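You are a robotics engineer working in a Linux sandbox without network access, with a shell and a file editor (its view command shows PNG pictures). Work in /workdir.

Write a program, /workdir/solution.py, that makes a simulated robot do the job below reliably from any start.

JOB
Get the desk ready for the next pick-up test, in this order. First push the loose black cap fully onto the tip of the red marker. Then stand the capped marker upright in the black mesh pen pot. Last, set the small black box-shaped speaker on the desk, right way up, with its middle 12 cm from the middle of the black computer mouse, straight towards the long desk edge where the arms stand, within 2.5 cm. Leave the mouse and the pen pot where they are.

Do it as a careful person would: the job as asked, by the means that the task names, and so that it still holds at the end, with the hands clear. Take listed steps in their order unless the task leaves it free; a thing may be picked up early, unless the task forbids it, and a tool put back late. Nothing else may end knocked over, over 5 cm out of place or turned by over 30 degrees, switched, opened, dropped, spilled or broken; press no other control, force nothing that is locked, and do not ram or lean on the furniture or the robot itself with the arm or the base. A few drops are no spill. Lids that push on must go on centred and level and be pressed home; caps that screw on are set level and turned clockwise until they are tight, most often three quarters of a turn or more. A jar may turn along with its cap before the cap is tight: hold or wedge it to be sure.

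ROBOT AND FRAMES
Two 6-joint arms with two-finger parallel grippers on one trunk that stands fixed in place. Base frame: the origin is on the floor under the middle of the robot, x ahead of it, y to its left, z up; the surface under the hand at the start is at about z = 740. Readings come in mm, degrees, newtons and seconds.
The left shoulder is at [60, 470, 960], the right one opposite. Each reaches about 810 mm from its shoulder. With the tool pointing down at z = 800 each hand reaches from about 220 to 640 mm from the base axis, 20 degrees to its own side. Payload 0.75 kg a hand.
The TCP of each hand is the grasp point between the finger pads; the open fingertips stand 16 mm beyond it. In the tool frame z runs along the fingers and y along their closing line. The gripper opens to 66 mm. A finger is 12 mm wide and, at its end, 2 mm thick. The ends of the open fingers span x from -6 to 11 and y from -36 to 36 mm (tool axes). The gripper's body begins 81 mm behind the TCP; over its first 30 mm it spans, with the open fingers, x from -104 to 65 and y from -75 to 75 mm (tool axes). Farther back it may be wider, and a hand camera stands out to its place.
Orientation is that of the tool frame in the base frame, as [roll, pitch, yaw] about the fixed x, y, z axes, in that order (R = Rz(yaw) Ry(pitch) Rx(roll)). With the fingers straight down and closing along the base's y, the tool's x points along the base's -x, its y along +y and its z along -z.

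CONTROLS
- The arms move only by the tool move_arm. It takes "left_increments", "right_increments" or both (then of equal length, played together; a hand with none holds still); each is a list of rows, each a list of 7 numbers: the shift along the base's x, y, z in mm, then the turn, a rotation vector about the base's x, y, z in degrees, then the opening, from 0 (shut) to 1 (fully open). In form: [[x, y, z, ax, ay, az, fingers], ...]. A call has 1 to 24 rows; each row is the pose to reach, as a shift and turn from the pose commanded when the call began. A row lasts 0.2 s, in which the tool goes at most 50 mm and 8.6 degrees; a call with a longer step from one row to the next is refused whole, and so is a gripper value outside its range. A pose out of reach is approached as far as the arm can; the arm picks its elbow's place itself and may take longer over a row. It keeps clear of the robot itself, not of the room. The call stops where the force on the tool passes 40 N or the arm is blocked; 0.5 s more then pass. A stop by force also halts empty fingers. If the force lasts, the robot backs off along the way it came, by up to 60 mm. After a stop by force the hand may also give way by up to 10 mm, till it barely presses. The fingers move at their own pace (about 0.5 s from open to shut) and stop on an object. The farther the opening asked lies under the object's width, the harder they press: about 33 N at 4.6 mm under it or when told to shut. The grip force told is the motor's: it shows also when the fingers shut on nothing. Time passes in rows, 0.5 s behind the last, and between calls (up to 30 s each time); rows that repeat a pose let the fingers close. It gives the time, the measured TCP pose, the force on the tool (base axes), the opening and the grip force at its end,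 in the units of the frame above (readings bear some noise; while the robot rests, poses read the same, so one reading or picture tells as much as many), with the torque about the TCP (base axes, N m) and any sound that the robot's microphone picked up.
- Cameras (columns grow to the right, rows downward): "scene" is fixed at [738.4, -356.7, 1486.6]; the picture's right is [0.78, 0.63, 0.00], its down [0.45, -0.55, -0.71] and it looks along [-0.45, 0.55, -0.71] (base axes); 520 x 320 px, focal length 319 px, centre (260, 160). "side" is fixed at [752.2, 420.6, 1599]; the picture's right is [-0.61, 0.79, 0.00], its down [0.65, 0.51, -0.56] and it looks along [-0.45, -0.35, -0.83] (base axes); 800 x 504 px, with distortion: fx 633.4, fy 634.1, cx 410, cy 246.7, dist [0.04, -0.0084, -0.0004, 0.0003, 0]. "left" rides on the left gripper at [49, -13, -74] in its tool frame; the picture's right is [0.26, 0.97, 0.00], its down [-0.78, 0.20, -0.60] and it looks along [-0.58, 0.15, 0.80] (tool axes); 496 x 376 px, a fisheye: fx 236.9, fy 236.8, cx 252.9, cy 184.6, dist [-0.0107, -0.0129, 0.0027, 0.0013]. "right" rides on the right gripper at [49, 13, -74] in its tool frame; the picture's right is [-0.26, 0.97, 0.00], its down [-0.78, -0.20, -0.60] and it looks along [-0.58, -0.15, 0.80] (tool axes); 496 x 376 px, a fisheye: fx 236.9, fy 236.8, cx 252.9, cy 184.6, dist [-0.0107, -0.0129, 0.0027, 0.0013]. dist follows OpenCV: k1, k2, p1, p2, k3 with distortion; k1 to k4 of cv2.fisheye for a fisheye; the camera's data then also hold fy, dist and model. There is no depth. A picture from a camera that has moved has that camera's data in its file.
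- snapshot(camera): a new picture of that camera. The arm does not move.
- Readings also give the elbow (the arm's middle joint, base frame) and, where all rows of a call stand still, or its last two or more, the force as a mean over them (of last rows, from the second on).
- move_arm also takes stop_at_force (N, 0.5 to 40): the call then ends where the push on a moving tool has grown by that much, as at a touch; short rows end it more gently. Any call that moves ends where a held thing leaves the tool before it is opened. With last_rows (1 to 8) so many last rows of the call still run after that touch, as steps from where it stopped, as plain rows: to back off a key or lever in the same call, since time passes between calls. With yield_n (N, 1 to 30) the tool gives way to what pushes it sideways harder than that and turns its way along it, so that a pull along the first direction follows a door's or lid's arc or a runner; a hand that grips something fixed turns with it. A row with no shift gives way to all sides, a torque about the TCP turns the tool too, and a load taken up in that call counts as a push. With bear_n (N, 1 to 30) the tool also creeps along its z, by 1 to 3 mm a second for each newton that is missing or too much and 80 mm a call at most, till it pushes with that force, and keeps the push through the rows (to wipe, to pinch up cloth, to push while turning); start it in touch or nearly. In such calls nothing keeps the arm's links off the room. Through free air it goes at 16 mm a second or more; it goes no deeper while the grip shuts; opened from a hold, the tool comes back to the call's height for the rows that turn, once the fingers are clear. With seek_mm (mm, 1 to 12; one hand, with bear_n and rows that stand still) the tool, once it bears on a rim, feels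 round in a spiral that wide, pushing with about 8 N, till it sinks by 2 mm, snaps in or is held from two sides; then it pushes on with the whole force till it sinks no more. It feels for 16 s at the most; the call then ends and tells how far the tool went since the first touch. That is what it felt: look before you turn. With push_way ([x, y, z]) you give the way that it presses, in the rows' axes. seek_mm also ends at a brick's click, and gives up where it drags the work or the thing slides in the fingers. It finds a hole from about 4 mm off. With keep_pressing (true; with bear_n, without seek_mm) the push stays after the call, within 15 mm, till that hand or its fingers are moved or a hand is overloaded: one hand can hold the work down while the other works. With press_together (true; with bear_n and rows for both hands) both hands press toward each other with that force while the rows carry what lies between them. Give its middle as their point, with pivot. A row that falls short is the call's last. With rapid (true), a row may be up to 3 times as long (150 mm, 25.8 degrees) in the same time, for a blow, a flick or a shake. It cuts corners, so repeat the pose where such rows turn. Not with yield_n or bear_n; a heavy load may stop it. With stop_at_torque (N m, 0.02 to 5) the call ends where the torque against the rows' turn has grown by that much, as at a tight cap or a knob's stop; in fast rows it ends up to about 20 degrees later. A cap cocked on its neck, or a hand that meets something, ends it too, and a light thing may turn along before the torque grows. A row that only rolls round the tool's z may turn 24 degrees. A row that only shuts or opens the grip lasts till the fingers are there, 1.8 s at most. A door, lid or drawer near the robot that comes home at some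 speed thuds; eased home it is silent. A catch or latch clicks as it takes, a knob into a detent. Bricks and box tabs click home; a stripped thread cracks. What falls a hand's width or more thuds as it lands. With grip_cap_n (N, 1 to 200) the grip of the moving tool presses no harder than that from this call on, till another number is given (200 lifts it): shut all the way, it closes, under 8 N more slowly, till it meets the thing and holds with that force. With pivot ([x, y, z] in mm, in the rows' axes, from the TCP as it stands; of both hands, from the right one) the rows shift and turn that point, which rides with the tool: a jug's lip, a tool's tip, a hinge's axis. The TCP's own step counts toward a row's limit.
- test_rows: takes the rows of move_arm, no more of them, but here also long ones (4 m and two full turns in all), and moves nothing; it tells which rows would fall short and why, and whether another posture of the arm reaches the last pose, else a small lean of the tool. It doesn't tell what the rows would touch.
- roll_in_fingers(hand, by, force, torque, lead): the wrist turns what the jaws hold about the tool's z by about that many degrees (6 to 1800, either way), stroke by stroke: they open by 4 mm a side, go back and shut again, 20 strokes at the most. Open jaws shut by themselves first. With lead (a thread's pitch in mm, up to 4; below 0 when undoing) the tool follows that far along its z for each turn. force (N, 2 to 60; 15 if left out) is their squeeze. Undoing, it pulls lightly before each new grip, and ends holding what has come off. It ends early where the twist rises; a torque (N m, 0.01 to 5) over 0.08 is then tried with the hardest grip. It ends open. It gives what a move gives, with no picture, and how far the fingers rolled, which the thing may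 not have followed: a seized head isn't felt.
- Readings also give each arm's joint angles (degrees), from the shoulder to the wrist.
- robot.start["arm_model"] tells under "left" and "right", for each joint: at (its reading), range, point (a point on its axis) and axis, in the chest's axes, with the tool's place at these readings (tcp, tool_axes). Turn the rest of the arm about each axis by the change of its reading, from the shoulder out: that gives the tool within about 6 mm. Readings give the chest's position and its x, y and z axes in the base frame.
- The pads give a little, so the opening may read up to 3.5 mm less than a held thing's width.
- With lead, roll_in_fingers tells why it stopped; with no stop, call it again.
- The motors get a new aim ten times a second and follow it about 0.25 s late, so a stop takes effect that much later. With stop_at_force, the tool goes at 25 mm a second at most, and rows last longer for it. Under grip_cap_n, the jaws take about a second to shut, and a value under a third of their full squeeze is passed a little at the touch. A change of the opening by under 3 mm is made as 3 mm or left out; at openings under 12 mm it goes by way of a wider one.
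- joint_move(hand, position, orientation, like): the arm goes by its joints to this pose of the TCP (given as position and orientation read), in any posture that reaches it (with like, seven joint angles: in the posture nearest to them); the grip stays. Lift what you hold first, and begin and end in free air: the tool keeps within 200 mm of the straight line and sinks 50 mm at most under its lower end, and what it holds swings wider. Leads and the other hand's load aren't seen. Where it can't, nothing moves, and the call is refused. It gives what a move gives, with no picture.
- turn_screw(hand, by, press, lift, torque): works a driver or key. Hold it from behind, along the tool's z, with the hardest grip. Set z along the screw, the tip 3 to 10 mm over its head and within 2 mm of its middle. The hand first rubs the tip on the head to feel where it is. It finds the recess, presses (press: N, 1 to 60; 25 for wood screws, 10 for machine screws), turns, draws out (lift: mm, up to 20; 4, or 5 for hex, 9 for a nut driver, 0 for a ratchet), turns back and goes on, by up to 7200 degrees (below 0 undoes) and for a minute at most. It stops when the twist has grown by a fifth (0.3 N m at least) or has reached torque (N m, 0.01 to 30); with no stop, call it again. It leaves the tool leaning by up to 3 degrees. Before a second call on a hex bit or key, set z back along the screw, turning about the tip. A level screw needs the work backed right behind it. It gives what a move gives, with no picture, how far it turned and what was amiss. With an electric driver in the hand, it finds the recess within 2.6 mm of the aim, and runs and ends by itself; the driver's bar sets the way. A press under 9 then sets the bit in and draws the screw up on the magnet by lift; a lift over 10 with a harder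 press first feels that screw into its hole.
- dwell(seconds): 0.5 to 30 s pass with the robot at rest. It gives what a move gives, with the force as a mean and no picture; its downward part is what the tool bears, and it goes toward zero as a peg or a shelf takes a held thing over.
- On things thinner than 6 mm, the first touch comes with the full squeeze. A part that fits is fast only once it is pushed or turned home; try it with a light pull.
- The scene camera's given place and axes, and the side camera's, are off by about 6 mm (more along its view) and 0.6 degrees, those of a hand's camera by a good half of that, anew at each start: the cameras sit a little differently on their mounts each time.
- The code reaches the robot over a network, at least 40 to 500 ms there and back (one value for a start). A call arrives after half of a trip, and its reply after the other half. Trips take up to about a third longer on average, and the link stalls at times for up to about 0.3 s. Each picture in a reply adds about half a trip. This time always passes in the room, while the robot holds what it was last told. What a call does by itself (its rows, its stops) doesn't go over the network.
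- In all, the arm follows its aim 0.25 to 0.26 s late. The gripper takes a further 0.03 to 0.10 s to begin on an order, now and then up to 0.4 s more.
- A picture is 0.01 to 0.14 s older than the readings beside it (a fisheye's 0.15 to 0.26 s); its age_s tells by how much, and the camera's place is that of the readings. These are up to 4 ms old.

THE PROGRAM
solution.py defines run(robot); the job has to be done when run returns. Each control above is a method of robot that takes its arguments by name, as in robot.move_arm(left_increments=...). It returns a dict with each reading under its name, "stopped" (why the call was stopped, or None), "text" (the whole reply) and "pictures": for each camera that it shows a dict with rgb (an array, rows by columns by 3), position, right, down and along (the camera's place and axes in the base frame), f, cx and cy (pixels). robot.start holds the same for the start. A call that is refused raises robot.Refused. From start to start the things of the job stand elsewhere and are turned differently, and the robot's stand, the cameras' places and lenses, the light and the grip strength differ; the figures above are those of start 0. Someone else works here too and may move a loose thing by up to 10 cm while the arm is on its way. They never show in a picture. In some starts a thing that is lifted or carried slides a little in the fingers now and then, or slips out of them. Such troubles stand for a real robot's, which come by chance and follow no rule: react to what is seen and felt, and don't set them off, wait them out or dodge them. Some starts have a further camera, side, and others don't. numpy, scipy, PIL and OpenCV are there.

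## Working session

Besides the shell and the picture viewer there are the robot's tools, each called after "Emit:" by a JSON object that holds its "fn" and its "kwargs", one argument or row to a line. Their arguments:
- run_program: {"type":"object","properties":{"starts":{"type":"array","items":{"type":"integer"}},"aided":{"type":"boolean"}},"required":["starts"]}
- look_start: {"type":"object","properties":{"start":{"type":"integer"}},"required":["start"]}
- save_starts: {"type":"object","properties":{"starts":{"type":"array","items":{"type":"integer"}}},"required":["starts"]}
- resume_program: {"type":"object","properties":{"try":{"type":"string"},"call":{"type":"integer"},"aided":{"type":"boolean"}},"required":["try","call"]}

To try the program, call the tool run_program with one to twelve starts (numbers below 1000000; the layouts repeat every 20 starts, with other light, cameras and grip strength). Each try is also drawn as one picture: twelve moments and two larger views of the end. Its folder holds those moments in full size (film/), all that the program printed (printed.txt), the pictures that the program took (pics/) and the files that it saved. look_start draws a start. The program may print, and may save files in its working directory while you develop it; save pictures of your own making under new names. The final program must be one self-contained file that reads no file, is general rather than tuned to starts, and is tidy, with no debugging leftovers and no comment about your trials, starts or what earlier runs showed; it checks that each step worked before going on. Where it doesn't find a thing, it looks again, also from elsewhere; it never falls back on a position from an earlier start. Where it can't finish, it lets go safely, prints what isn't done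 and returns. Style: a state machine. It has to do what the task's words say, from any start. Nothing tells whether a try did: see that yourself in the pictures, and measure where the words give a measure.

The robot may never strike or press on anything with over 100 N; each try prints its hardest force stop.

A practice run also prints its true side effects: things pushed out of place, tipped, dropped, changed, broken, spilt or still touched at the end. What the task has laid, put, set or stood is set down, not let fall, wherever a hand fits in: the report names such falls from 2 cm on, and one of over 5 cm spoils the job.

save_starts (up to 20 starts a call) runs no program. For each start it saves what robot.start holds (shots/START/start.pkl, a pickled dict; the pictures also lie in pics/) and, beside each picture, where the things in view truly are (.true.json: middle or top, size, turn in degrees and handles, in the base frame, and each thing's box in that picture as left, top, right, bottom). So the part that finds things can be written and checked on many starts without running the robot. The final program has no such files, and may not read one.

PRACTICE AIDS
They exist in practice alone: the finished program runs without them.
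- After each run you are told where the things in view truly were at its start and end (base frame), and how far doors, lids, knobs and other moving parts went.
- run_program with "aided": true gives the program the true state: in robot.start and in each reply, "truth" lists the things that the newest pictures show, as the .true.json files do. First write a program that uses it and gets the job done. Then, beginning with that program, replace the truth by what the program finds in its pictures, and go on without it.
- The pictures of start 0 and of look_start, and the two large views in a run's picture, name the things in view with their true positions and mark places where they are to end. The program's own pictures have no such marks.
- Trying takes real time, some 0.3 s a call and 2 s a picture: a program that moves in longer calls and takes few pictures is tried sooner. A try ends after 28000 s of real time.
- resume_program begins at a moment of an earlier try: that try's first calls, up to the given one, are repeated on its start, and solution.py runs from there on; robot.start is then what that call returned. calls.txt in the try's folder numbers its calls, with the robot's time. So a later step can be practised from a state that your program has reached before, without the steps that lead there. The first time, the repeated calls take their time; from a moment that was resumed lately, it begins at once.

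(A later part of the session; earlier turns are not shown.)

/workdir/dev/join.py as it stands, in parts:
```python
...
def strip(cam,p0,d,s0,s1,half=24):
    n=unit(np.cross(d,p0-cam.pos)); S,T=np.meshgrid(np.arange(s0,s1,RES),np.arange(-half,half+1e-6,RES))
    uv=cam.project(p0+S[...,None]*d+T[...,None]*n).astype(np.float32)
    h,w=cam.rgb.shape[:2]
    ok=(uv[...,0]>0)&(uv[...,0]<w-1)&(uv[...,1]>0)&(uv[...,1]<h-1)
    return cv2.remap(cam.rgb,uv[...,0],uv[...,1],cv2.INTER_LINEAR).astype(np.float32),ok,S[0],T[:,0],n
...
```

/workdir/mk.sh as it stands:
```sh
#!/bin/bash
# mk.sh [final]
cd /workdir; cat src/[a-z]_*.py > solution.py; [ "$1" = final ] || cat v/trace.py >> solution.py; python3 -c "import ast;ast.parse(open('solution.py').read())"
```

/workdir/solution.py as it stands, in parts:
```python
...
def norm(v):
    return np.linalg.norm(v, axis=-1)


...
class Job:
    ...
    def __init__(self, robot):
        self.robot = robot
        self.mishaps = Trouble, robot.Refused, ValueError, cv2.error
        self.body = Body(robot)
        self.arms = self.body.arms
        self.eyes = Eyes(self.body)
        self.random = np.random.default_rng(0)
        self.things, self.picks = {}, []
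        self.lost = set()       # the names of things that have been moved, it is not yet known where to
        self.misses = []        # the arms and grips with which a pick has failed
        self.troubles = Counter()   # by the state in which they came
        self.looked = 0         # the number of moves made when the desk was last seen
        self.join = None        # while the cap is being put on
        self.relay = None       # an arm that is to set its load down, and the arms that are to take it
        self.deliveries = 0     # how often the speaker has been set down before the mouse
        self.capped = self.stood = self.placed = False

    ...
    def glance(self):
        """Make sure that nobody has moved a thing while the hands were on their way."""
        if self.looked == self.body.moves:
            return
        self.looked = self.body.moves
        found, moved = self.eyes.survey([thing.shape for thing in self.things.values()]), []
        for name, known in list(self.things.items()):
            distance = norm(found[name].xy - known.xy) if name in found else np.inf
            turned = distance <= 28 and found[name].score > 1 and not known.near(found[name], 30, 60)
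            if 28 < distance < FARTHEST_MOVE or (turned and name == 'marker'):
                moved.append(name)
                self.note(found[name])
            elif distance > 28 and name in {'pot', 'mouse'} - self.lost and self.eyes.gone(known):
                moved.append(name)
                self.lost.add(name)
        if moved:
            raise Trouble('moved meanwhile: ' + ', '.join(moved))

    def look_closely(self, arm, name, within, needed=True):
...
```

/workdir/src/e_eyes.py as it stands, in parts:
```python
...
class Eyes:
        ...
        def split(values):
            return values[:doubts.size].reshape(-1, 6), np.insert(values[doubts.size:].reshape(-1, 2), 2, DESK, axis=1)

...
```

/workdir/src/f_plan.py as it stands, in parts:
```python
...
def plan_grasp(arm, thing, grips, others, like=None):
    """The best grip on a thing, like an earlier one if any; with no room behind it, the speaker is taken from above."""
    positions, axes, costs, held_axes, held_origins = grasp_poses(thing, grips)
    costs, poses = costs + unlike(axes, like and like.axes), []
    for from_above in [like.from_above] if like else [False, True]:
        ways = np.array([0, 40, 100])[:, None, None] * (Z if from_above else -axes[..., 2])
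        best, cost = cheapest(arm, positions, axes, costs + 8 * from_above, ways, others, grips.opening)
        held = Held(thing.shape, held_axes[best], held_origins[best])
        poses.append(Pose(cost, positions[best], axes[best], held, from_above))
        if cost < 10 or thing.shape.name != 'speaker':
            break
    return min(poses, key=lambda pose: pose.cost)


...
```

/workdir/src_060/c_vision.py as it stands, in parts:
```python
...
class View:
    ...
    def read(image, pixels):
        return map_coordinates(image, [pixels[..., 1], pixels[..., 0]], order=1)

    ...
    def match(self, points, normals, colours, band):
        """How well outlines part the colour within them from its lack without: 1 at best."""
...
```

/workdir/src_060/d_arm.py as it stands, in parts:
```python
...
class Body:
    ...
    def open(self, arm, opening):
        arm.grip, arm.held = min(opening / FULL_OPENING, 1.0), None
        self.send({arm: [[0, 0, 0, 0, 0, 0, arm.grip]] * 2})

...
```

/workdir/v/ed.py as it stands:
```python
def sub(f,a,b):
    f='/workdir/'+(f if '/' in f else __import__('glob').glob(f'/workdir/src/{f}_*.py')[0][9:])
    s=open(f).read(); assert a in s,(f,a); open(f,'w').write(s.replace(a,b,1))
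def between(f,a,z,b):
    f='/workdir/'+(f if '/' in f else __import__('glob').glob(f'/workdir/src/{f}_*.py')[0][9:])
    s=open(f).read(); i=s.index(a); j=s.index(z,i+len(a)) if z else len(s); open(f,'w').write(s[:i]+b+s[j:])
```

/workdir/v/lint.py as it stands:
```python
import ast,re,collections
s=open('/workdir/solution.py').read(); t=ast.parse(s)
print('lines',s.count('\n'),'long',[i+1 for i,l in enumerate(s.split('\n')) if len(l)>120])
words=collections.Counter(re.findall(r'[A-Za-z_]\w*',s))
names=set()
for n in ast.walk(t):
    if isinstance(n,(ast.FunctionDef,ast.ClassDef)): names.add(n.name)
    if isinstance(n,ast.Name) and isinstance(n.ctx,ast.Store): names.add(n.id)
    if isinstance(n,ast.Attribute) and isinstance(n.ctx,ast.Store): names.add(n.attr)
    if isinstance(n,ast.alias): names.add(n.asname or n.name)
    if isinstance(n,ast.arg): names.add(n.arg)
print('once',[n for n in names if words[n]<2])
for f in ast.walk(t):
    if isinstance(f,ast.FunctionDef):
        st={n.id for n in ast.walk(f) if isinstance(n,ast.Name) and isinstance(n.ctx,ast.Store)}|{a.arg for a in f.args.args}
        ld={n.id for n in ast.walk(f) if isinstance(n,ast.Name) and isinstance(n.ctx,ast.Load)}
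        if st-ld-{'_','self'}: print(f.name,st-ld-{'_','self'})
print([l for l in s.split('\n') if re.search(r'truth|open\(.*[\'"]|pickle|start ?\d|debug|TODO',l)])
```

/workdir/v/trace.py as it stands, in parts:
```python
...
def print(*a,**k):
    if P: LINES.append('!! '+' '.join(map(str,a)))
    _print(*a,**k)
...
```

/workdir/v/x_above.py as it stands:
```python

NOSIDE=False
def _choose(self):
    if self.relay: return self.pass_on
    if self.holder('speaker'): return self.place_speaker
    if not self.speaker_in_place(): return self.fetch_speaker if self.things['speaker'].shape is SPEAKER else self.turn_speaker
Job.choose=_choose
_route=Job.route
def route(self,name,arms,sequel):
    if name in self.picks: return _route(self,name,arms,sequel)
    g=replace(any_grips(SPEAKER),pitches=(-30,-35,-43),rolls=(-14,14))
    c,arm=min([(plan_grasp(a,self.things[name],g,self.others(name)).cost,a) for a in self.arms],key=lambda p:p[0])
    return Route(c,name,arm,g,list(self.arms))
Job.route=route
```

Emit:
{"fn": "run_program", "kwargs": {
  "starts": [401,403,413,417,418,402],
  "aided": true
}}

```text
start 401: the program ran to its end; ended at 281 s after 139 calls; force stops 0; side effects: none; picture: runs/065_start401/film.png
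truly, at the start (base frame, mm): red marker middle [413.0, 0.0, 746.0], turned -90.0 degrees; pen pot middle [437.0, 79.0, 789.0], turned 167.0 degrees; small speaker middle [646.0, 113.0, 750.0], turned 170.0 degrees; desk top [595.0, -350.0, 740.0], turned -90.0 degrees; computer mouse middle [505.0, -84.0, 760.0], turned -89.0 degrees; red marker cap middle [500.0, -20.0, 765.0], turned -90.0 degrees; menu mouse button middle [535.0, -96.0, 762.0], turned to -0.0 degrees (shut 0.0, open 2.0); main mouse button middle [531.0, -71.0, 763.0], turned to -0.0 degrees (shut 0.0, open 2.0); scroll wheel middle [536.0, -83.0, 761.0], turned to -0.0 degrees (shut 0.0, open 360.0); small usb plug middle [592.0, -362.0, 772.0], turned -2.0 degrees; usb cable middle [665.0, -235.0, 747.0]
truly, at the end (base frame, mm): red marker middle [413.0, 0.0, 746.0], turned -90.0 degrees; pen pot middle [437.0, 79.0, 789.0], turned 167.0 degrees; small speaker middle [382.0, -80.0, 750.0], turned -18.0 degrees; desk top [595.0, -350.0, 740.0], turned -90.0 degrees; computer mouse middle [505.0, -84.0, 760.0], turned -89.0 degrees; mouse mat middle [520.0, 320.0, 742.0], turned -87.0 degrees; menu mouse button middle [535.0, -96.0, 762.0], turned to -0.0 degrees (shut 0.0, open 2.0); scroll wheel middle [536.0, -83.0, 761.0], turned to -0.0 degrees (shut 0.0, open 360.0); main mouse button middle [531.0, -71.0, 763.0], turned to -0.0 degrees (shut 0.0, open 2.0); red marker cap middle [500.0, -20.0, 765.0], turned -90.0 degrees; small usb plug middle [592.0, -362.0, 772.0], turned -2.0 degrees; board usb socket middle [591.0, -399.0, 772.0], slid to 0.0 (shut 0.0, open 0.0); round power plug middle [645.0, -384.0, 774.0], turned -2.0 degrees; seventh lead plug middle [626.0, -439.0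, 785.0], turned -92.0 degrees; eighth lead plug middle [618.0, -450.0, 785.0], turned -92.0 degrees; usb cable middle [665.0, -235.0, 747.0]
truly, parts that move: menu mouse button turns from 0 (shut) to 2 (open) degrees: -0 at the start, -0 to -0 on the way, -0 at the end; main mouse button turns from 0 (shut) to 2 (open) degrees: -0 at the start, -0 to -0 on the way, -0 at the end; scroll wheel turns from 0 (shut) to 360 (open) degrees: -0 at the start, -0 to -0 on the way, -0 at the end; board usb socket slides from 0 (shut) to 0 (open) mm: 0 at the start, 0 to 0 on the way, 0 at the end; alt key slides from 0 (shut) to 2 (open) mm: -0 at the start, -0 to -0 on the way, -0 at the end; menu key slides from 0 (shut) to 2 (open) mm: -0 at the start, -0 to -0 on the way, -0 at the end; space key slides from 0 (shut) to 2 (open) mm: -0 at the start, -0 to -0 on the way, -0 at the end; fn key slides from 0 (shut) to 2 (open) mm: -0 at the start, -0 to -0 on the way, -0 at the end
Not done: capping the marker; standing the marker in the pot; setting the speaker down before the mouse
140 calls, picks ['speaker', 'speaker'] pecks 0

start 403: the program ran to its end; ended at 440 s after 204 calls; force stops 0; side effects: none; picture: runs/065_start403/film.png
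truly, at the start (base frame, mm): red marker middle [413.0, 0.0, 746.0], turned -90.0 degrees; pen pot middle [324.0, 212.0, 789.0], turned 33.0 degrees; small speaker middle [645.0, 99.0, 750.0], turned -97.0 degrees; desk top [595.0, -350.0, 740.0], turned -90.0 degrees; computer mouse middle [637.0, -137.0, 760.0], turned -89.0 degrees; red marker cap middle [500.0, -20.0, 765.0], turned -90.0 degrees; mouse mat middle [520.0, 320.0, 742.0], turned -87.0 degrees; main mouse button middle [663.0, -124.0, 763.0], turned to -0.0 degrees (shut 0.0, open 2.0); menu mouse button middle [667.0, -149.0, 762.0], turned to -0.0 degrees (shut 0.0, open 2.0); scroll wheel middle [668.0, -136.0, 761.0], turned to -0.0 degrees (shut 0.0, open 360.0); small usb plug middle [592.0, -362.0, 772.0], turned -2.0 degrees; usb cable middle [665.0, -235.0, 747.0]
truly, at the end (base frame, mm): red marker middle [413.0, 0.0, 746.0], turned -90.0 degrees; pen pot middle [324.0, 212.0, 789.0], turned 33.0 degrees; small speaker middle [501.0, 124.0, 750.0], turned -56.0 degrees; desk top [595.0, -350.0, 740.0], turned -90.0 degrees; computer mouse middle [637.0, -137.0, 760.0], turned -89.0 degrees; mouse mat middle [520.0, 320.0, 742.0], turned -87.0 degrees; first signal lead middle [534.0, -570.0, 779.0]; small usb plug middle [592.0, -362.0, 772.0], turned -2.0 degrees; second signal lead middle [535.0, -603.0, 789.0]; wide tape strip middle [551.0, -526.0, 740.0], turned -90.0 degrees; plain tape flag middle [578.0, -552.0, 781.0], turned -107.0 degrees; wired breadboard middle [526.0, -594.0, 744.0], turned -70.0 degrees; green circuit board middle [626.0, -443.0, 769.0], turned -92.0 degrees; second board lead middle [629.0, -524.0, 812.0]; input tape flag middle [583.0, -614.0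, 817.0], turned -92.0 degrees; board power socket middle [645.0, -400.0, 774.0], slid to 0.0 (shut 0.0, open 0.0)
truly, parts that move: main mouse button turns from 0 (shut) to 2 (open) degrees: -0 at the start, -0 to -0 on the way, -0 at the end; menu mouse button turns from 0 (shut) to 2 (open) degrees: -0 at the start, -0 to -0 on the way, -0 at the end; scroll wheel turns from 0 (shut) to 360 (open) degrees: -0 at the start, -0 to -0 on the way, -0 at the end; alt key slides from 0 (shut) to 2 (open) mm: -0 at the start, -0 to -0 on the way, -0 at the end; menu key slides from 0 (shut) to 2 (open) mm: -0 at the start, -0 to -0 on the way, -0 at the end; fn key slides from 0 (shut) to 2 (open) mm: -0 at the start, -0 to -0 on the way, -0 at the end; space key slides from 0 (shut) to 2 (open) mm: -0 at the start, -0 to -0 on the way, -0 at the end; ctrl key slides from 0 (shut) to 2 (open) mm: -0 at the start, -0 to -0 on the way, -0 at the end
fetch_speaker: moved meanwhile: cap
survey: moved meanwhile: cap
fetch_speaker: moved meanwhile: cap
survey: moved meanwhile: cap
fetch_speaker: moved meanwhile: cap
survey: moved meanwhile: cap
fetch_speaker: moved meanwhile: cap
survey: moved meanwhile: cap
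fetch_speaker: moved meanwhile: cap
survey: moved meanwhile: cap
fetch_speaker: moved meanwhile: cap
survey: moved meanwhile: cap
fetch_speaker: moved meanwhile: cap
survey: moved meanwhile: cap
Not done: capping the marker; standing the marker in the pot; setting the speaker down before the mouse
205 calls, picks ['speaker'] pecks 0

start 413: the program ran to its end; ended at 253 s after 142 calls; force stops 0; side effects: none; picture: runs/065_start413/film.png
truly, at the start (base frame, mm): red marker middle [463.0, 50.0, 746.0], turned -90.0 degrees; pen pot middle [452.0, 180.0, 789.0], turned -35.0 degrees; small speaker middle [674.0, 130.0, 750.0], turned -30.0 degrees; desk top [645.0, -300.0, 740.0], turned -90.0 degrees; computer mouse middle [665.0, -49.0, 760.0], turned -89.0 degrees; red marker cap middle [550.0, 30.0, 765.0], turned -90.0 degrees
truly, at the end (base frame, mm): red marker middle [463.0, 50.0, 746.0], turned -90.0 degrees; pen pot middle [452.0, 180.0, 789.0], turned -35.0 degrees; small speaker middle [551.0, -51.0, 750.0], turned 38.0 degrees; desk top [645.0, -300.0, 740.0], turned -90.0 degrees; computer mouse middle [665.0, -49.0, 760.0], turned -89.0 degrees; mouse mat middle [570.0, 370.0, 742.0], turned -87.0 degrees; red marker cap middle [550.0, 30.0, 765.0], turned -90.0 degrees; small usb plug middle [642.0, -312.0, 772.0], turned -2.0 degrees; seventh lead plug middle [676.0, -389.0, 785.0], turned -92.0 degrees; round power plug middle [695.0, -334.0, 774.0], turned -2.0 degrees; first signal lead middle [584.0, -520.0, 779.0]; green circuit board middle [676.0, -393.0, 769.0], turned -92.0 degrees
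truly, parts that move: left carton flap turns from 180 (shut) to 0 (open) degrees: -0 at the start, -0 to -0 on the way, -0 at the end; main mouse button turns from 0 (shut) to 2 (open) degrees: -0 at the start, -0 to -0 on the way, -0 at the end; scroll wheel turns from 0 (shut) to 360 (open) degrees: -0 at the start, -0 to -0 on the way, -0 at the end; menu mouse button turns from 0 (shut) to 2 (open) degrees: -0 at the start, -0 to -0 on the way, -0 at the end; space key slides from 0 (shut) to 2 (open) mm: -0 at the start, -0 to -0 on the way, -0 at the end; alt key slides from 0 (shut) to 2 (open) mm: -0 at the start, -0 to -0 on the way, -0 at the end; menu key slides from 0 (shut) to 2 (open) mm: -0 at the start, -0 to -0 on the way, -0 at the end; fn key slides from 0 (shut) to 2 (open) mm: -0 at the start, -0 to -0 on the way, -0 at the end
Not done: capping the marker; standing the marker in the pot; setting the speaker down before the mouse
143 calls, picks ['speaker', 'speaker'] pecks 0

start 417: the program ran to its end; ended at 472 s after 268 calls; force stops 0; side effects: none; picture: runs/065_start417/film.png
truly, at the start (base frame, mm): red marker middle [413.0, -50.0, 746.0], turned -90.0 degrees; pen pot middle [284.0, 133.0, 789.0], turned -39.0 degrees; small speaker middle [640.0, 74.0, 750.0], turned -74.0 degrees; desk top [595.0, -400.0, 740.0], turned -90.0 degrees; computer mouse middle [615.0, -205.0, 760.0], turned -89.0 degrees; red marker cap middle [500.0, -70.0, 765.0], turned -90.0 degrees; main mouse button middle [641.0, -192.0, 763.0], turned to -0.0 degrees (shut 0.0, open 2.0); scroll wheel middle [646.0, -204.0, 761.0], turned to -0.0 degrees (shut 0.0, open 360.0); menu mouse button middle [645.0, -217.0, 762.0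], turned to -0.0 degrees (shut 0.0, open 2.0); mouse mat middle [520.0, 270.0, 742.0], turned -87.0 degrees
truly, at the end (base frame, mm): red marker middle [413.0, -50.0, 746.0], turned -90.0 degrees; pen pot middle [284.0, 133.0, 789.0], turned -39.0 degrees; small speaker middle [499.0, -192.0, 750.0], turned 144.0 degrees; desk top [595.0, -400.0, 740.0], turned -90.0 degrees; computer mouse middle [615.0, -205.0, 760.0], turned -89.0 degrees; red marker cap middle [500.0, -70.0, 765.0], turned -90.0 degrees; main mouse button middle [641.0, -192.0, 763.0], turned to -0.0 degrees (shut 0.0, open 2.0); scroll wheel middle [646.0, -204.0, 761.0], turned to -0.0 degrees (shut 0.0, open 360.0); menu mouse button middle [645.0, -217.0, 762.0], turned to -0.0 degrees (shut 0.0, open 2.0); usb cable middle [665.0, -285.0, 747.0]; small usb plug middle [592.0, -412.0, 772.0], turned -2.0 degrees; round power plug middle [645.0, -434.0, 774.0], turned -2.0 degrees; board power socket middle [645.0, -450.0, 774.0], slid to 0.0 (shut 0.0, open 0.0); green circuit board middle [626.0, -493.0, 769.0], turned -92.0 degrees; forward arrow key middle [821.0, -139.0, 760.0], slid to -0.0 (shut 0.0, open 2.0); down arrow key middle [820.0, -120.0, 760.0], slid to -0.0 (shut 0.0, open 2.0)
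truly, parts that move: main mouse button turns from 0 (shut) to 2 (open) degrees: -0 at the start, -0 to -0 on the way, -0 at the end; scroll wheel turns from 0 (shut) to 360 (open) degrees: -0 at the start, -0 to -0 on the way, -0 at the end; menu mouse button turns from 0 (shut) to 2 (open) degrees: -0 at the start, -0 to -0 on the way, -0 at the end; board power socket slides from 0 (shut) to 0 (open) mm: 0 at the start, 0 to 0 on the way, 0 at the end; alt key slides from 0 (shut) to 2 (open) mm: -0 at the start, -0 to -0 on the way, -0 at the end; space key slides from 0 (shut) to 2 (open) mm: -0 at the start, -0 to -0 on the way, -0 at the end; menu key slides from 0 (shut) to 2 (open) mm: -0 at the start, -0 to -0 on the way, -0 at the end; fn key slides from 0 (shut) to 2 (open) mm: -0 at the start, -0 to -0 on the way, -0 at the end
survey: moved meanwhile: cap
survey: moved meanwhile: cap
fetch_speaker: moved meanwhile: cap
survey: moved meanwhile: cap
survey: moved meanwhile: cap
fetch_speaker: moved meanwhile: cap
survey: moved meanwhile: cap
fetch_speaker: moved meanwhile: cap
survey: moved meanwhile: cap
survey: moved meanwhile: cap
fetch_speaker: moved meanwhile: cap
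survey: moved meanwhile: cap
fetch_speaker: moved meanwhile: cap
survey: moved meanwhile: cap
give_up: moved meanwhile: cap
Not done: capping the marker; standing the marker in the pot; setting the speaker down before the mouse
269 calls, picks ['speaker', 'speaker'] pecks 0

start 418: the program ran to its end; ended at 244 s after 143 calls; force stops 0; side effects: none; picture: runs/065_start418/film.png
truly, at the start (base frame, mm): red marker middle [413.0, -50.0, 746.0], turned -90.0 degrees; pen pot middle [405.0, 29.0, 789.0], turned -83.0 degrees; small speaker middle [632.0, 80.0, 750.0], turned 54.0 degrees; computer mouse middle [467.0, -124.0, 760.0], turned -89.0 degrees; main mouse button middle [493.0, -111.0, 763.0], turned to -0.0 degrees (shut 0.0, open 2.0); menu mouse button middle [497.0, -136.0, 762.0], turned to -0.0 degrees (shut 0.0, open 2.0); scroll wheel middle [498.0, -123.0, 761.0], turned to -0.0 degrees (shut 0.0, open 360.0); red marker cap middle [500.0, -70.0, 765.0], turned -90.0 degrees; mouse mat middle [520.0, 270.0, 742.0], turned -87.0 degrees
truly, at the end (base frame, mm): red marker middle [413.0, -50.0, 746.0], turned -90.0 degrees; pen pot middle [405.0, 29.0, 789.0], turned -83.0 degrees; small speaker middle [345.0, -124.0, 750.0], turned 37.0 degrees; desk top [595.0, -400.0, 740.0], turned -90.0 degrees; computer mouse middle [467.0, -124.0, 760.0], turned -89.0 degrees; menu mouse button middle [497.0, -136.0, 762.0], turned to -0.0 degrees (shut 0.0, open 2.0); scroll wheel middle [498.0, -123.0, 761.0], turned to -0.0 degrees (shut 0.0, open 360.0); main mouse button middle [493.0, -111.0, 763.0], turned to -0.0 degrees (shut 0.0, open 2.0); red marker cap middle [500.0, -70.0, 765.0], turned -90.0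 degrees; mouse mat middle [520.0, 270.0, 742.0], turned -87.0 degrees; small usb plug middle [592.0, -412.0, 772.0], turned -2.0 degrees; usb cable middle [665.0, -285.0, 747.0]; round power plug middle [645.0, -434.0, 774.0], turned -2.0 degrees; board power socket middle [645.0, -450.0, 774.0], slid to 0.0 (shut 0.0, open 0.0); seventh lead plug middle [626.0, -488.0, 785.0], turned -92.0 degrees; eighth lead plug middle [619.0, -500.0, 785.0], turned -92.0 degrees
truly, parts that move: main mouse button turns from 0 (shut) to 2 (open) degrees: -0 at the start, -0 to -0 on the way, -0 at the end; menu mouse button turns from 0 (shut) to 2 (open) degrees: -0 at the start, -0 to -0 on the way, -0 at the end; scroll wheel turns from 0 (shut) to 360 (open) degrees: -0 at the start, -0 to -0 on the way, -0 at the end; board power socket slides from 0 (shut) to 0 (open) mm: 0 at the start, 0 to 0 on the way, 0 at the end; alt key slides from 0 (shut) to 2 (open) mm: -0 at the start, -0 to -0 on the way, -0 at the end; menu key slides from 0 (shut) to 2 (open) mm: -0 at the start, -0 to -0 on the way, -0 at the end; fn key slides from 0 (shut) to 2 (open) mm: -0 at the start, -0 to -0 on the way, -0 at the end; ctrl key slides from 0 (shut) to 2 (open) mm: -0 at the start, -0 to -0 on the way, -0 at the end
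Not done: capping the marker; standing the marker in the pot; setting the speaker down before the mouse
144 calls, picks ['speaker', 'speaker'] pecks 0

start 402: the program ran to its end; ended at 208 s after 131 calls; force stops 0; side effects: none; picture: runs/065_start402/film.png
truly, at the start (base frame, mm): red marker middle [413.0, 50.0, 746.0], turned -90.0 degrees; pen pot middle [408.0, 158.0, 789.0], turned -68.0 degrees; small speaker middle [608.0, 171.0, 750.0], turned 144.0 degrees; desk top [595.0, -300.0, 740.0], turned -90.0 degrees; computer mouse middle [468.0, -105.0, 760.0], turned -89.0 degrees; mouse mat middle [520.0, 370.0, 742.0], turned -87.0 degrees; red marker cap middle [500.0, 30.0, 765.0], turned -90.0 degrees; main mouse button middle [494.0, -92.0, 763.0], turned to -0.0 degrees (shut 0.0, open 2.0); scroll wheel middle [499.0, -104.0, 761.0], turned to -0.0 degrees (shut 0.0, open 360.0); menu mouse button middle [498.0, -117.0, 762.0], turned to -0.0 degrees (shut 0.0, open 2.0)
truly, at the end (base frame, mm): red marker middle [413.0, 50.0, 746.0], turned -90.0 degrees; pen pot middle [408.0, 158.0, 789.0], turned -68.0 degrees; small speaker middle [349.0, -101.0, 750.0], turned -32.0 degrees; desk top [595.0, -300.0, 740.0], turned -90.0 degrees; computer mouse middle [468.0, -105.0, 760.0], turned -89.0 degrees; menu mouse button middle [498.0, -117.0, 762.0], turned to -0.0 degrees (shut 0.0, open 2.0); scroll wheel middle [499.0, -104.0, 761.0], turned to -0.0 degrees (shut 0.0, open 360.0); main mouse button middle [494.0, -92.0, 763.0], turned to -0.0 degrees (shut 0.0, open 2.0); mouse mat middle [520.0, 370.0, 742.0], turned -87.0 degrees; red marker cap middle [500.0, 30.0, 765.0], turned -90.0 degrees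; small usb plug middle [592.0, -312.0, 772.0], turned -2.0 degrees; board usb socket middle [591.0, -349.0, 772.0], slid to 0.0 (shut 0.0, open 0.0); eighth lead plug middle [619.0, -400.0, 785.0], turned -92.0 degrees; round power plug middle [645.0, -334.0, 774.0], turned -2.0 degrees; green circuit board middle [626.0, -393.0, 769.0], turned -92.0 degrees; board power socket middle [645.0, -350.0, 774.0], slid to 0.0 (shut 0.0, open 0.0)
truly, parts that move: main mouse button turns from 0 (shut) to 2 (open) degrees: -0 at the start, -0 to -0 on the way, -0 at the end; scroll wheel turns from 0 (shut) to 360 (open) degrees: -0 at the start, -0 to -0 on the way, -0 at the end; menu mouse button turns from 0 (shut) to 2 (open) degrees: -0 at the start, -0 to -0 on the way, -0 at the end; board usb socket slides from 0 (shut) to 0 (open) mm: 0 at the start, 0 to 0 on the way, 0 at the end; menu key slides from 0 (shut) to 2 (open) mm: -0 at the start, -0 to -0 on the way, -0 at the end; fn key slides from 0 (shut) to 2 (open) mm: -0 at the start, -0 to -0 on the way, -0 at the end; alt key slides from 0 (shut) to 2 (open) mm: -0 at the start, -0 to -0 on the way, -0 at the end; ctrl key slides from 0 (shut) to 2 (open) mm: -0 at the start, -0 to -0 on the way, -0 at the end
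Not done: capping the marker; standing the marker in the pot; setting the speaker down before the mouse
132 calls, picks ['speaker', 'speaker'] pecks 0
```

```bash
cd /workdir && cut -c1-190 runs/065_start403/trace.txt | head -48; sed -n 1,130p src/e_eyes.py
```

```text
[0 0s]    seen mou [ 640. -138.] h2 s1.43 e[ 3. -1.] | pot [326. 212.] h-0 s1.27 e[ 2. -0.] | spe [648.  99.] h84 s1.68 e[ 3. -0.] | mar [416.  -1.] h0 s1.85 e[ 3. -1.] | cap [502. -21.] h-0
[0 0s] == take speaker left 15.5 (-30, -35, -43) ['left', 'right']
[5 11s]    seen mou 1.29 e3 | pot 1.35 e1 | spe 1.63 e2 | mar 1.44 e2 | cap 0.78 e2
[11 27s]    seen mou 0.83 e3 | spe 1.52 e2 | mar 0.36 e4 | cap 0.38 e4 | pot 0.54 e3
[11 27s]    close spe [647.  98.] h80 s0.83 e[ 2. -1.] z0 skew [-1.7  0.3  0.9]
[16 36s]    seen mou 1.15 e6 | spe 0.62 e6 | mar 0.37 e9 | cap 0.38 e7 | pot 0.47 e7
[16 36s]    close spe [646.  96.] h80 s0.82 e[ 1. -3.] z1 skew [-2.4  0.4  0.9]
[23 54s]    touch 3.3 [-15.4, 9.2, 13.6]
[25 57s]    shut left 44.1 32.8
[26 60s] == pass_on
[30 60s]    seen mou 1.32 e6 | mar 0.37 e9 | cap 0.39 e7
[36 74s]    seen mou 1.32 e4 | pot 0.75 e6 | cap 0.39 e5
[37 74s]    in_fingers [(0.34, array([ 3.7,  0. , -1.7, -0.5, -0. ])), (0.39, array([ -2.6,   0.8,  -8.2, -16.2,  -0.6]))]
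[45 89s]    touch 13.0 [-9.2, 8.4, 15.9]
[50 94s]    in_fingers [(0.27, array([17.5,  3.1, -1.2,  0.3, -2.8])), (0.5, array([  6.6,   1. , -19. ,   7.1,  -0.7]))]
[52 95s]    in_fingers [(0.09, array([ 4.4,  3.7, -0.5, -0.6, -0.7])), (0.36, array([  5.3,   1.6, -34.7,   3.8,   0.5]))]
[54 98s] == survey
[58 98s]    seen mou 1.33 e3 | pot 0.78 e3 | mar 0.47 e6 | cap 0.69 e3 | spe 1.75 e2
[63 109s]    seen mou 1.88 e3 | pot 1.32 e2 | mar 0.95 e3 | cap 1.16 e2 | spe 1.55 e1
[68 119s]    seen mou 1.89 e3 | pot 1.08 e2 | spe 1.94 e2 | mar 1.13 e3 | cap 1.35 e3
[68 119s] == take speaker left 19.1 (-10, 5, -24, 20, -35, -43, -30) ['right']
[73 133s]    seen mou 1.87 e4 | pot 1.29 e2 | mar 0.95 e3 | cap 1.13 e3 | spe 1.53 e2
[78 145s]    seen mou 1.82 e5 | mar 1.10 e4 | cap 0.51 e137 | spe 1.70 e3 | pot 0.46 e4
!! fetch_speaker: moved meanwhile: cap
[78 145s] == recover
[78 145s] == survey
[83 156s]    seen mou 1.89 e4 | pot 1.25 e2 | mar 0.96 e3 | cap 1.15 e3 | spe 1.56 e2
!! survey: moved meanwhile: cap
[83 156s] == recover
[83 156s] == survey
[88 165s]    seen mou 1.87 e3 | pot 1.08 e2 | spe 1.97 e2 | mar 1.13 e3 | cap 1.40 e3
[88 165s] == take speaker left 19.1 (-10, 5, -24, 20, -35, -43, -30) ['right']
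[93 181s]    seen mou 1.85 e4 | pot 1.29 e3 | mar 0.96 e3 | cap 1.14 e3 | spe 1.54 e2
[98 192s]    seen mou 1.88 e5 | mar 1.09 e3 | cap 0.49 e137 | spe 1.69 e3 | pot 0.48 e4
!! fetch_speaker: moved meanwhile: cap
[98 192s] == recover
[98 192s] == survey
[103 203s]    seen mou 1.91 e4 | pot 1.26 e3 | mar 0.95 e3 | cap 1.16 e3 | spe 1.56 e2
!! survey: moved meanwhile: cap
[103 203s] == recover
[103 203s] == survey
[108 212s]    seen mou 1.90 e3 | pot 1.07 e1 | spe 1.96 e1 | mar 1.15 e3 | cap 1.38 e2
[108 212s] == take speaker left 19.1 (-10, 5, -24, 20, -35, -43, -30) ['right']
[113 228s]    seen mou 1.85 e4 | pot 1.28 e3 | mar 0.95 e3 | cap 1.15 e3 | spe 1.53 e2
[118 238s]    seen mou 1.86 e5 | mar 1.09 e4 | cap 0.49 e136 | spe 1.70 e3 | pot 0.47 e4
!! fetch_speaker: moved meanwhile: cap
[118 238s] == recover
[118 238s] == survey
# ---------------------------------------------------------------- looking

class Eyes:
    """Finds things with all cameras, and keeps a map of where the desk is bare."""
    CELL = 10
    CELLS = grid(np.arange(150, 900, CELL), np.arange(-700, 800, CELL), [DESK]).reshape(75, 150, 3)

    def __init__(self, body):
        self.body = body
        self.hands = {arm.name: arm for arm in body.arms}
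        self.cameras = [name for name in ('scene', 'side', 'left', 'right') if name in body.robot.start['pictures']]
        self.errors = {name: np.zeros(6) for name in self.cameras if name not in self.hands}
        self.bare = np.zeros(self.CELLS.shape[:2], bool)
        self.free = np.zeros(self.bare.shape)
        self.views, self.found, self.light = {}, {}, None       # of the last survey

    def calibrate(self, arm, picture):
        """Find where the hand's camera truly sits, from its view of the open fingers."""
        sight = Sight(View(picture, *arm.carried(*arm.camera)), finger_outline,
                      lambda v: (np.broadcast_to(arm.axes, v.shape + (3,)), arm.position - v @ arm.axes.T))
        doubt = np.zeros(3), 12 * np.eye(3)
        mount, _ = fit([sight], *doubt, search([sight], *doubt), (3, 2, 1, 1))
        if sight.score(mount) > 0.3:
            arm.camera = arm.camera[0], arm.camera[1] + mount

    def view(self, camera, picture=None, loaded=True, masked=None):
        """A camera's view, with the arms masked out, and what they hold too if `loaded`."""
        picture = picture or self.body.robot.snapshot(camera=camera)['pictures'][camera]
        own = self.hands.get(camera)
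        if own:
            view = View(picture, *own.carried(*own.camera), own.position, own.skew, 3.0)
        else:
            axes, eye = camera_pose(picture)
            view = View(picture, axes, eye + self.errors[camera][:3], skew=self.errors[camera][3:])
        for arm in masked or self.body.arms:
            centres, radii = arm.spheres(loaded=loaded)
            view.hide(centres, radii + (0.5 if arm is own else 8))
        return view

    @staticmethod
    def sightings(view, shapes):
        """All places where the shapes fit one view, but for those on a thing found before."""
        taken = np.zeros_like(view.open)
        found = []
        for name in dict.fromkeys(shape.name for shape in shapes):
            seen = []
            for thing in best_first(thing for shape in shapes if shape.name == name
                                    for thing in find(view, shape, taken) if thing.score > shape.least):
                pixels = view.project(placed(view, thing.shape.outline, *view.unskew(*thing.pose(), thing.skew))[0])
                if view.read(taken, (pixels + pixels.mean(0)) / 2).mean() < 0.6 or thing.shape.colour == RED:
                    seen.append((thing, pixels))
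            if seen:
                cv2.fillConvexPoly(taken, cv2.convexHull(seen[0][1].round().astype(np.int32)), 1)
            found += [thing for thing, _ in seen]
        return found

    def survey(self, shapes, pictures=None):
        """The things that the cameras agree on, by name, each with the sum of its sightings' scores."""
        views = self.views = {camera: self.view(camera, pictures and pictures[camera]) for camera in self.cameras}
        found = {camera: self.sightings(view, shapes) for camera, view in views.items()}
        groups, merits, slack = {}, {}, {camera: 45 + 10 * view.doubt for camera, view in views.items()}
        for camera, things in found.items():
            for thing in things:
                group = {other: next((t for t in found[other] if t.near(thing, slack[other], 25)), None)
                         for other in found}
                group = {other: t for other, t in {**group, camera: thing}.items() if t}
                strayed = norm(thing.xy - self.body.trails.get(thing.shape.name, thing.xy)).min()
                score = sum(t.score - 0.6 * t.shape.least for t in group.values()) - max(strayed / 200 - 1, 0)
                merit = score - 0.2 * sum((norm(t.xy - thing.xy) / slack[other]) ** 2 for other, t in group.items())
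                if score > 0.4 * thing.shape.least + 0.17 and merit > merits.get(thing.shape.name, -np.inf):
                    groups[thing.shape.name], merits[thing.shape.name] = (score, group), merit
        self.found = self.adjust(views, groups) if groups else {}
        self.body.trails.update({name: thing.xy for name, thing in self.found.items() if thing.score > 0.6})
        self.map_desk()
        return {name: thing if thing.shape.front is None else self.facing(thing) for name, thing in self.found.items()}

    def facing(self, thing):
        """The speaker or a fallen cap, turned to face the way that its shiny cone or its red end is seen to."""
        shape, votes = thing.shape, 0
        patch = grid(*[np.linspace(-0.27, 0.27, 9)] * 3) * (1 - abs(shape.front))
        for view in self.views.values():
            seen = refine(view, thing, 8)
            axes, base = view.unskew(about(Z, seen.heading), seen.base, seen.skew)
            for way in (1, -1):
                points = base + ((patch + (way * shape.front + Z) / 2) * shape.size) @ axes.T
                pixels = view.project(points)
                if (seen.score > 0.5 and way * unit(view.eye - points[0]) @ axes @ shape.front > 0.3
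                        and view.read(view.open, pixels).min() > 0.9):
                    mark = (view.read(view.maps[RED], pixels).mean() / 0.15 if shape is FALLEN_CAP
                            else view.read(view.light, pixels).std() / 0.065)
                    votes += way * min(mark - 1, 1)
        if votes >= 0:
            return thing
        opposite = {SPEAKER: OVERTURNED, OVERTURNED: SPEAKER}.get(shape, shape)
        return replace(thing, shape=opposite, heading=thing.heading + 180)

    def adjust(self, views, groups):
        """Place the things, and correct the cameras, so that all lines of sight meet."""
        cameras = list(views)
        middles = np.array([[0, 0, min(next(iter(group.values())).shape.size[2] / 2, 30)]
                            for _, group in groups.values()])
        rays = [(row, cameras.index(camera), views[camera].unskew(np.eye(3), thing.base + middles[row], thing.skew)[1])
                for row, (_, group) in enumerate(groups.values()) for camera, thing in group.items()]
        doubts = np.array([[6.0] * 3 + [3.0] * 3 if camera in self.hands else [7.0] * 3 + [0.55] * 3
                           for camera in cameras])
        checked = len(rays) > len(groups) + 1       # if not, the cameras keep the corrections that they have
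        known = checked * np.array([self.errors.get(camera, np.zeros(6)) for camera in cameras])

        def split(values):
            return values[:doubts.size].reshape(-1, 6), np.insert(values[doubts.size:].reshape(-1, 2), 2, DESK, axis=1)

        def residuals(values):
            errors, bases = split(values)
            misses = []
            for row, index, seen in rays:
                view = views[cameras[index]]
                point = view.unskew(np.eye(3), bases[row] + middles[row] - errors[index, :3],
                                    view.skew + errors[index, 3:])[1]
                miss = np.cross(unit(seen - view.eye), point - view.eye) / 1.5
                misses.append(miss / (1 + dot(miss, miss) / 9) ** 0.35)
            return np.append((known + errors) / doubts, misses)

        first = [np.median([thing.xy for thing in group.values()], axis=0) for _, group in groups.values()]
        errors, bases = split(least_squares(residuals, np.append(0 * doubts, first), max_nfev=40).x)
        for camera, error in zip(cameras, errors):
            if camera in self.errors and checked and len(groups) > 2:
                self.errors[camera] = self.errors[camera] + error
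        things = {}
        for base, (name, (score, group)) in zip(bases, groups.items()):
            camera = max(group, key=lambda c: group[c].score + (c in self.errors))
```

```bash
cd /workdir && sed -n 130,157p src/e_eyes.py; python3 - <<'E'
import glob,re
for f in sorted(glob.glob('runs/0[3-6]*/trace.txt')):
    L=open(f).read().split('\n'); out=[]
    for i,l in enumerate(L):
        m=re.match(r'!! (\w+): moved meanwhile: (.*)',l)
        if m:
            seen=[x for x in L[:i] if ' seen ' in x][-1]
            for n in m[2].split(', '):
                p=[x.strip() for x in seen.split('seen')[1].split('|') if x.strip().startswith(n[:3])]
                out.append(m[1][:7]+':'+(re.sub(r'\s+',' ',p[0]) if p else n+' LOST'))
    if out: print(f.split('/')[1],out[:5])
E
```

```text
            camera = max(group, key=lambda c: group[c].score + (c in self.errors))
            heading = group[camera].heading + (views[camera].skew + errors[cameras.index(camera), 3:]
                                               - group[camera].skew)[2]
            things[name] = Thing(group[camera].shape, base, heading, score)
        return things

    def map_desk(self):
        """Note for each cell of the desk how far the nearest dark or unseen one is; small things do not count."""
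        seen, self.light = np.zeros((2, *self.bare.shape), bool)
        for view in self.views.values():
            if not view.fisheye:
                pixels = view.project(view.unskew(np.eye(3), self.CELLS, view.skew)[1])
                dark = cv2.dilate(view.maps[BLACK], np.ones((3, 3))) >= 0.45
                seen |= view.read(view.open, pixels) > 0.9
                self.light |= view.read(view.open * ~dark, pixels) > 0.9
        self.bare = self.light | (self.bare & ~seen)
        for name in {'marker', 'cap', 'speaker'} & set(self.found):
            self.bare |= self.found[name].distance(self.CELLS) < self.found[name].shape.size[2] + 10
        self.free = self.CELL * cv2.distanceTransform(np.uint8(np.pad(self.bare, 1)), cv2.DIST_L2, 3)[1:-1, 1:-1]

    def gone(self, thing):
        """Whether the last survey has shown bare desk where a large dark thing was."""
        return self.light[norm(self.CELLS[..., :2] - thing.xy) < 22].mean() > 0.8

    def room_at(self, points):
        """How far the desk is bare around points."""
        return View.read(self.free, (points[..., 1::-1] - self.CELLS[0, 0, 1::-1]) / self.CELL)

030_start15 ['survey:pot 0.29 e36', 'survey:pot 1.29 e9', 'fetch_s:pot 0.28 e36', 'survey:pot 1.23 e4']
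034_start23 ['survey:mar 0.54 e11']
034_start28 ['fetch_p:mar 1.17 e6']
035_start41 ['survey:spe 0.49 e29', 'fetch_s:mou 0.95 e8', 'fetch_s:pot 1.15 e10']
035_start46 ['survey:spe 0.45 e876']
035_start47 ['fetch_p:mar 1.71 e4']
035_start52 ['give_up:cap 1.03 e8']
035_start54 ['survey:mar 1.00 e3']
041_start65 ['fetch_p:mar 1.73 e2']
042_start69 ['fetch_p:mar 1.81 e2']
042_start71 ['fetch_p:mar 0.76 e18']
042_start73 ['fetch_p:pot 0.52 e9']
042_start74 ['fetch_p:pot 0.81 e3']
043_start68 ['fetch_p:mar 1.77 e8']
043_start78 ['fetch_p:mar 0.79 e4']
043_start82 ['fetch_p:mar 1.78 e3']
043_start84 ['fetch_p:mar 0.47 e3']
045_start81 ['fetch_p:mar 1.60 e2']
045_start87 ['fetch_p:mar 1.65 e10']
045_start89 ['fetch_p:mar 1.31 e5']
045_start93 ['survey:spe 0.54 e57']
048_start100 ['fetch_p:mar 1.62 e5']
048_start103 ['fetch_p:mar 1.67 e4']
048_start104 ['fetch_p:mar 1.25 e15', 'survey:mar 1.25 e5', 'fetch_p:mar 1.30 e15', 'survey:mar 1.27 e5']
048_start96 ['survey:mar 0.50 e8']
049_start116 ['fetch_p:mar 1.77 e5']
049_start118 ['fetch_p:pot 0.91 e5']
051_start121 ['fetch_p:mar 1.86 e3', 'fetch_p:cap 0.63 e15']
052_start133 ['fetch_p:mar 1.83 e3']
052_start135 ['fetch_p:mar 1.81 e4', 'survey:spe 1.01 e1']
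052_start140 ['fetch_p:mar 0.82 e1']
052_start161 ['fetch_p:mar 1.20 e1', 'survey:cap 1.20 e480']
053_start135 ['survey:spe 1.39 e3']
053_start202 ['fetch_p:pot 0.29 e3']
053_start204 ['fetch_p:mar 1.42 e4']
056_start268 ['fetch_p:mar 0.90 e10']
056_start269 ['fetch_p:mar 1.29 e4']
056_start274 ['fetch_p:mar 0.53 e7']
057_start298 ['fetch_p:mar 0.51 e3', 'survey:cap 0.59 e13']
058_start298 ['survey:mar 0.40 e24', 'give_up:cap 0.71 e8']
058_start321 ['place_s:pot 0.32 e20']
059_start298 ['fetch_p:mar 0.51 e35', 'survey:mar 0.74 e4']
059_start330 ['fetch_p:mar 1.14 e10']
059_start341 ['fetch_p:mar 0.78 e9', 'fetch_p:mou 0.47 e24', 'fetch_p:pot 0.32 e27', 'fetch_p:cap 0.49 e26', 'place_s:mou 0.48 e24']
059_start378 ['place_s:pot 0.33 e28']
065_start403 ['fetch_s:cap 0.51 e137', 'survey:cap 1.15 e3', 'fetch_s:cap 0.49 e137', 'survey:cap 1.16 e3', 'fetch_s:cap 0.49 e136']
065_start417 ['survey:cap 0.54 e111', 'survey:cap 1.02 e5', 'fetch_s:cap 0.54 e128', 'survey:cap 0.54 e108', 'survey:cap 0.70 e4']
```

```bash
cd /workdir && python3 - <<'E'
exec(open('/workdir/v/ed.py').read())
sub('h','''        self.looked = 0 ''','''        self.alarms = Counter()     # how often each thing has seemed to have been moved
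        self.looked = 0 ''')
sub('h','''        """Make sure that nobody has moved a thing while the hands were on their way."""
''','''        """Make sure that nobody has moved a thing while the hands were on their way.

        Something else may pass for a thing that a hand hides, so each further alarm takes a clearer sighting.
        """
''')
sub('h','''            distance = norm(found[name].xy - known.xy) if name in found else np.inf
''','''            clear = name in found and found[name].score > 0.4 * self.alarms[name]
            distance = norm(found[name].xy - known.xy) if clear else np.inf
''')
sub('h','''        if moved:
            raise''','''        if moved:
            self.alarms.update(moved)
            raise''')
E
./mk.sh final; python3 v/lint.py; ./mk.sh && cat v/x_above.py >> solution.py && sed -i "s/if like else \[False, True\]:/if like else [thing.shape.name == 'speaker']:/" solution.py
```

```text
lines 1963 long []
once []
[]
```

Emit:
{"fn": "run_program", "kwargs": {
  "starts": [403,417],
  "aided": true
}}

```text
start 403: the program ran to its end; ended at 339 s after 211 calls; force stops 0; side effects: none; picture: runs/066_start403/film.png
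truly, at the start (base frame, mm): red marker middle [413.0, 0.0, 746.0], turned -90.0 degrees; pen pot middle [324.0, 212.0, 789.0], turned 33.0 degrees; small speaker middle [645.0, 99.0, 750.0], turned -97.0 degrees; desk top [595.0, -350.0, 740.0], turned -90.0 degrees; computer mouse middle [637.0, -137.0, 760.0], turned -89.0 degrees; red marker cap middle [500.0, -20.0, 765.0], turned -90.0 degrees; mouse mat middle [520.0, 320.0, 742.0], turned -87.0 degrees; main mouse button middle [663.0, -124.0, 763.0], turned to -0.0 degrees (shut 0.0, open 2.0); menu mouse button middle [667.0, -149.0, 762.0], turned to -0.0 degrees (shut 0.0, open 2.0); scroll wheel middle [668.0, -136.0, 761.0], turned to -0.0 degrees (shut 0.0, open 360.0); small usb plug middle [592.0, -362.0, 772.0], turned -2.0 degrees; usb cable middle [665.0, -235.0, 747.0]
truly, at the end (base frame, mm): red marker middle [413.0, 0.0, 746.0], turned -90.0 degrees; pen pot middle [324.0, 212.0, 789.0], turned 33.0 degrees; small speaker middle [520.0, -136.0, 750.0], turned -141.0 degrees; desk top [595.0, -350.0, 740.0], turned -90.0 degrees; computer mouse middle [637.0, -137.0, 760.0], turned -89.0 degrees; mouse mat middle [520.0, 320.0, 742.0], turned -87.0 degrees; red marker cap middle [500.0, -20.0, 765.0], turned -90.0 degrees; small usb plug middle [592.0, -362.0, 772.0], turned -2.0 degrees; round power plug middle [645.0, -384.0, 774.0], turned -2.0 degrees; eighth lead plug middle [619.0, -450.0, 785.0], turned -92.0 degrees; usb cable middle [665.0, -235.0, 747.0]; board power socket middle [645.0, -400.0, 774.0], slid to 0.0 (shut 0.0, open 0.0); menu mouse button middle [667.0, -149.0, 762.0], turned to -0.0 degrees (shut 0.0, open 2.0); green circuit board middle [626.0, -443.0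, 769.0], turned -92.0 degrees; main mouse button middle [663.0, -124.0, 763.0], turned to -0.0 degrees (shut 0.0, open 2.0); scroll wheel middle [668.0, -136.0, 761.0], turned to -0.0 degrees (shut 0.0, open 360.0)
truly, parts that move: main mouse button turns from 0 (shut) to 2 (open) degrees: -0 at the start, -0 to -0 on the way, -0 at the end; menu mouse button turns from 0 (shut) to 2 (open) degrees: -0 at the start, -0 to -0 on the way, -0 at the end; scroll wheel turns from 0 (shut) to 360 (open) degrees: -0 at the start, -0 to -0 on the way, -0 at the end; alt key slides from 0 (shut) to 2 (open) mm: -0 at the start, -0 to -0 on the way, -0 at the end; menu key slides from 0 (shut) to 2 (open) mm: -0 at the start, -0 to -0 on the way, -0 at the end; fn key slides from 0 (shut) to 2 (open) mm: -0 at the start, -0 to -0 on the way, -0 at the end; space key slides from 0 (shut) to 2 (open) mm: -0 at the start, -0 to -0 on the way, -0 at the end; ctrl key slides from 0 (shut) to 2 (open) mm: -0 at the start, -0 to -0 on the way, -0 at the end
Not done: capping the marker; standing the marker in the pot; setting the speaker down before the mouse
212 calls, picks ['speaker', 'speaker', 'speaker'] pecks 0

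start 417: the program ran to its end; ended at 328 s after 212 calls; force stops 0; side effects: none; picture: runs/066_start417/film.png
truly, at the start (base frame, mm): red marker middle [413.0, -50.0, 746.0], turned -90.0 degrees; pen pot middle [284.0, 133.0, 789.0], turned -39.0 degrees; small speaker middle [640.0, 74.0, 750.0], turned -74.0 degrees; desk top [595.0, -400.0, 740.0], turned -90.0 degrees; computer mouse middle [615.0, -205.0, 760.0], turned -89.0 degrees; red marker cap middle [500.0, -70.0, 765.0], turned -90.0 degrees; main mouse button middle [641.0, -192.0, 763.0], turned to -0.0 degrees (shut 0.0, open 2.0); scroll wheel middle [646.0, -204.0, 761.0], turned to -0.0 degrees (shut 0.0, open 360.0); menu mouse button middle [645.0, -217.0, 762.0], turned to -0.0 degrees (shut 0.0, open 2.0); mouse mat middle [520.0, 270.0, 742.0], turned -87.0 degrees
truly, at the end (base frame, mm): red marker middle [413.0, -50.0, 746.0], turned -90.0 degrees; pen pot middle [284.0, 133.0, 789.0], turned -39.0 degrees; small speaker middle [491.0, -205.0, 750.0], turned 141.0 degrees; desk top [595.0, -400.0, 740.0], turned -90.0 degrees; computer mouse middle [615.0, -205.0, 760.0], turned -89.0 degrees; mouse mat middle [520.0, 270.0, 742.0], turned -87.0 degrees; small usb plug middle [592.0, -412.0, 772.0], turned -2.0 degrees; red marker cap middle [500.0, -70.0, 765.0], turned -90.0 degrees; menu mouse button middle [645.0, -217.0, 762.0], turned to -0.0 degrees (shut 0.0, open 2.0); green circuit board middle [626.0, -493.0, 769.0], turned -92.0 degrees; main mouse button middle [641.0, -192.0, 763.0], turned to -0.0 degrees (shut 0.0, open 2.0); usb cable middle [665.0, -285.0, 747.0]; second board lead middle [629.0, -574.0, 812.0]; first board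 lead middle [640.0, -557.0, 801.0]; wide tape strip middle [551.0, -576.0, 740.0], turned -90.0 degrees; first signal lead middle [534.0, -620.0, 779.0]
truly, parts that move: main mouse button turns from 0 (shut) to 2 (open) degrees: -0 at the start, -0 to -0 on the way, -0 at the end; scroll wheel turns from 0 (shut) to 360 (open) degrees: -0 at the start, -0 to -0 on the way, -0 at the end; menu mouse button turns from 0 (shut) to 2 (open) degrees: -0 at the start, -0 to -0 on the way, -0 at the end; board power socket slides from 0 (shut) to 0 (open) mm: 0 at the start, 0 to 0 on the way, 0 at the end; alt key slides from 0 (shut) to 2 (open) mm: -0 at the start, -0 to -0 on the way, -0 at the end; space key slides from 0 (shut) to 2 (open) mm: -0 at the start, -0 to -0 on the way, -0 at the end; menu key slides from 0 (shut) to 2 (open) mm: -0 at the start, -0 to -0 on the way, -0 at the end; fn key slides from 0 (shut) to 2 (open) mm: -0 at the start, -0 to -0 on the way, -0 at the end
survey: moved meanwhile: cap
survey: moved meanwhile: cap
Not done: capping the marker; standing the marker in the pot; setting the speaker down before the mouse
213 calls, picks ['speaker', 'speaker', 'speaker'] pecks 0
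```

```bash
cd /workdir && ./mk.sh && echo "NOSIDE=False" >> solution.py && cp -r src src_067
```

```text
(no output)
```

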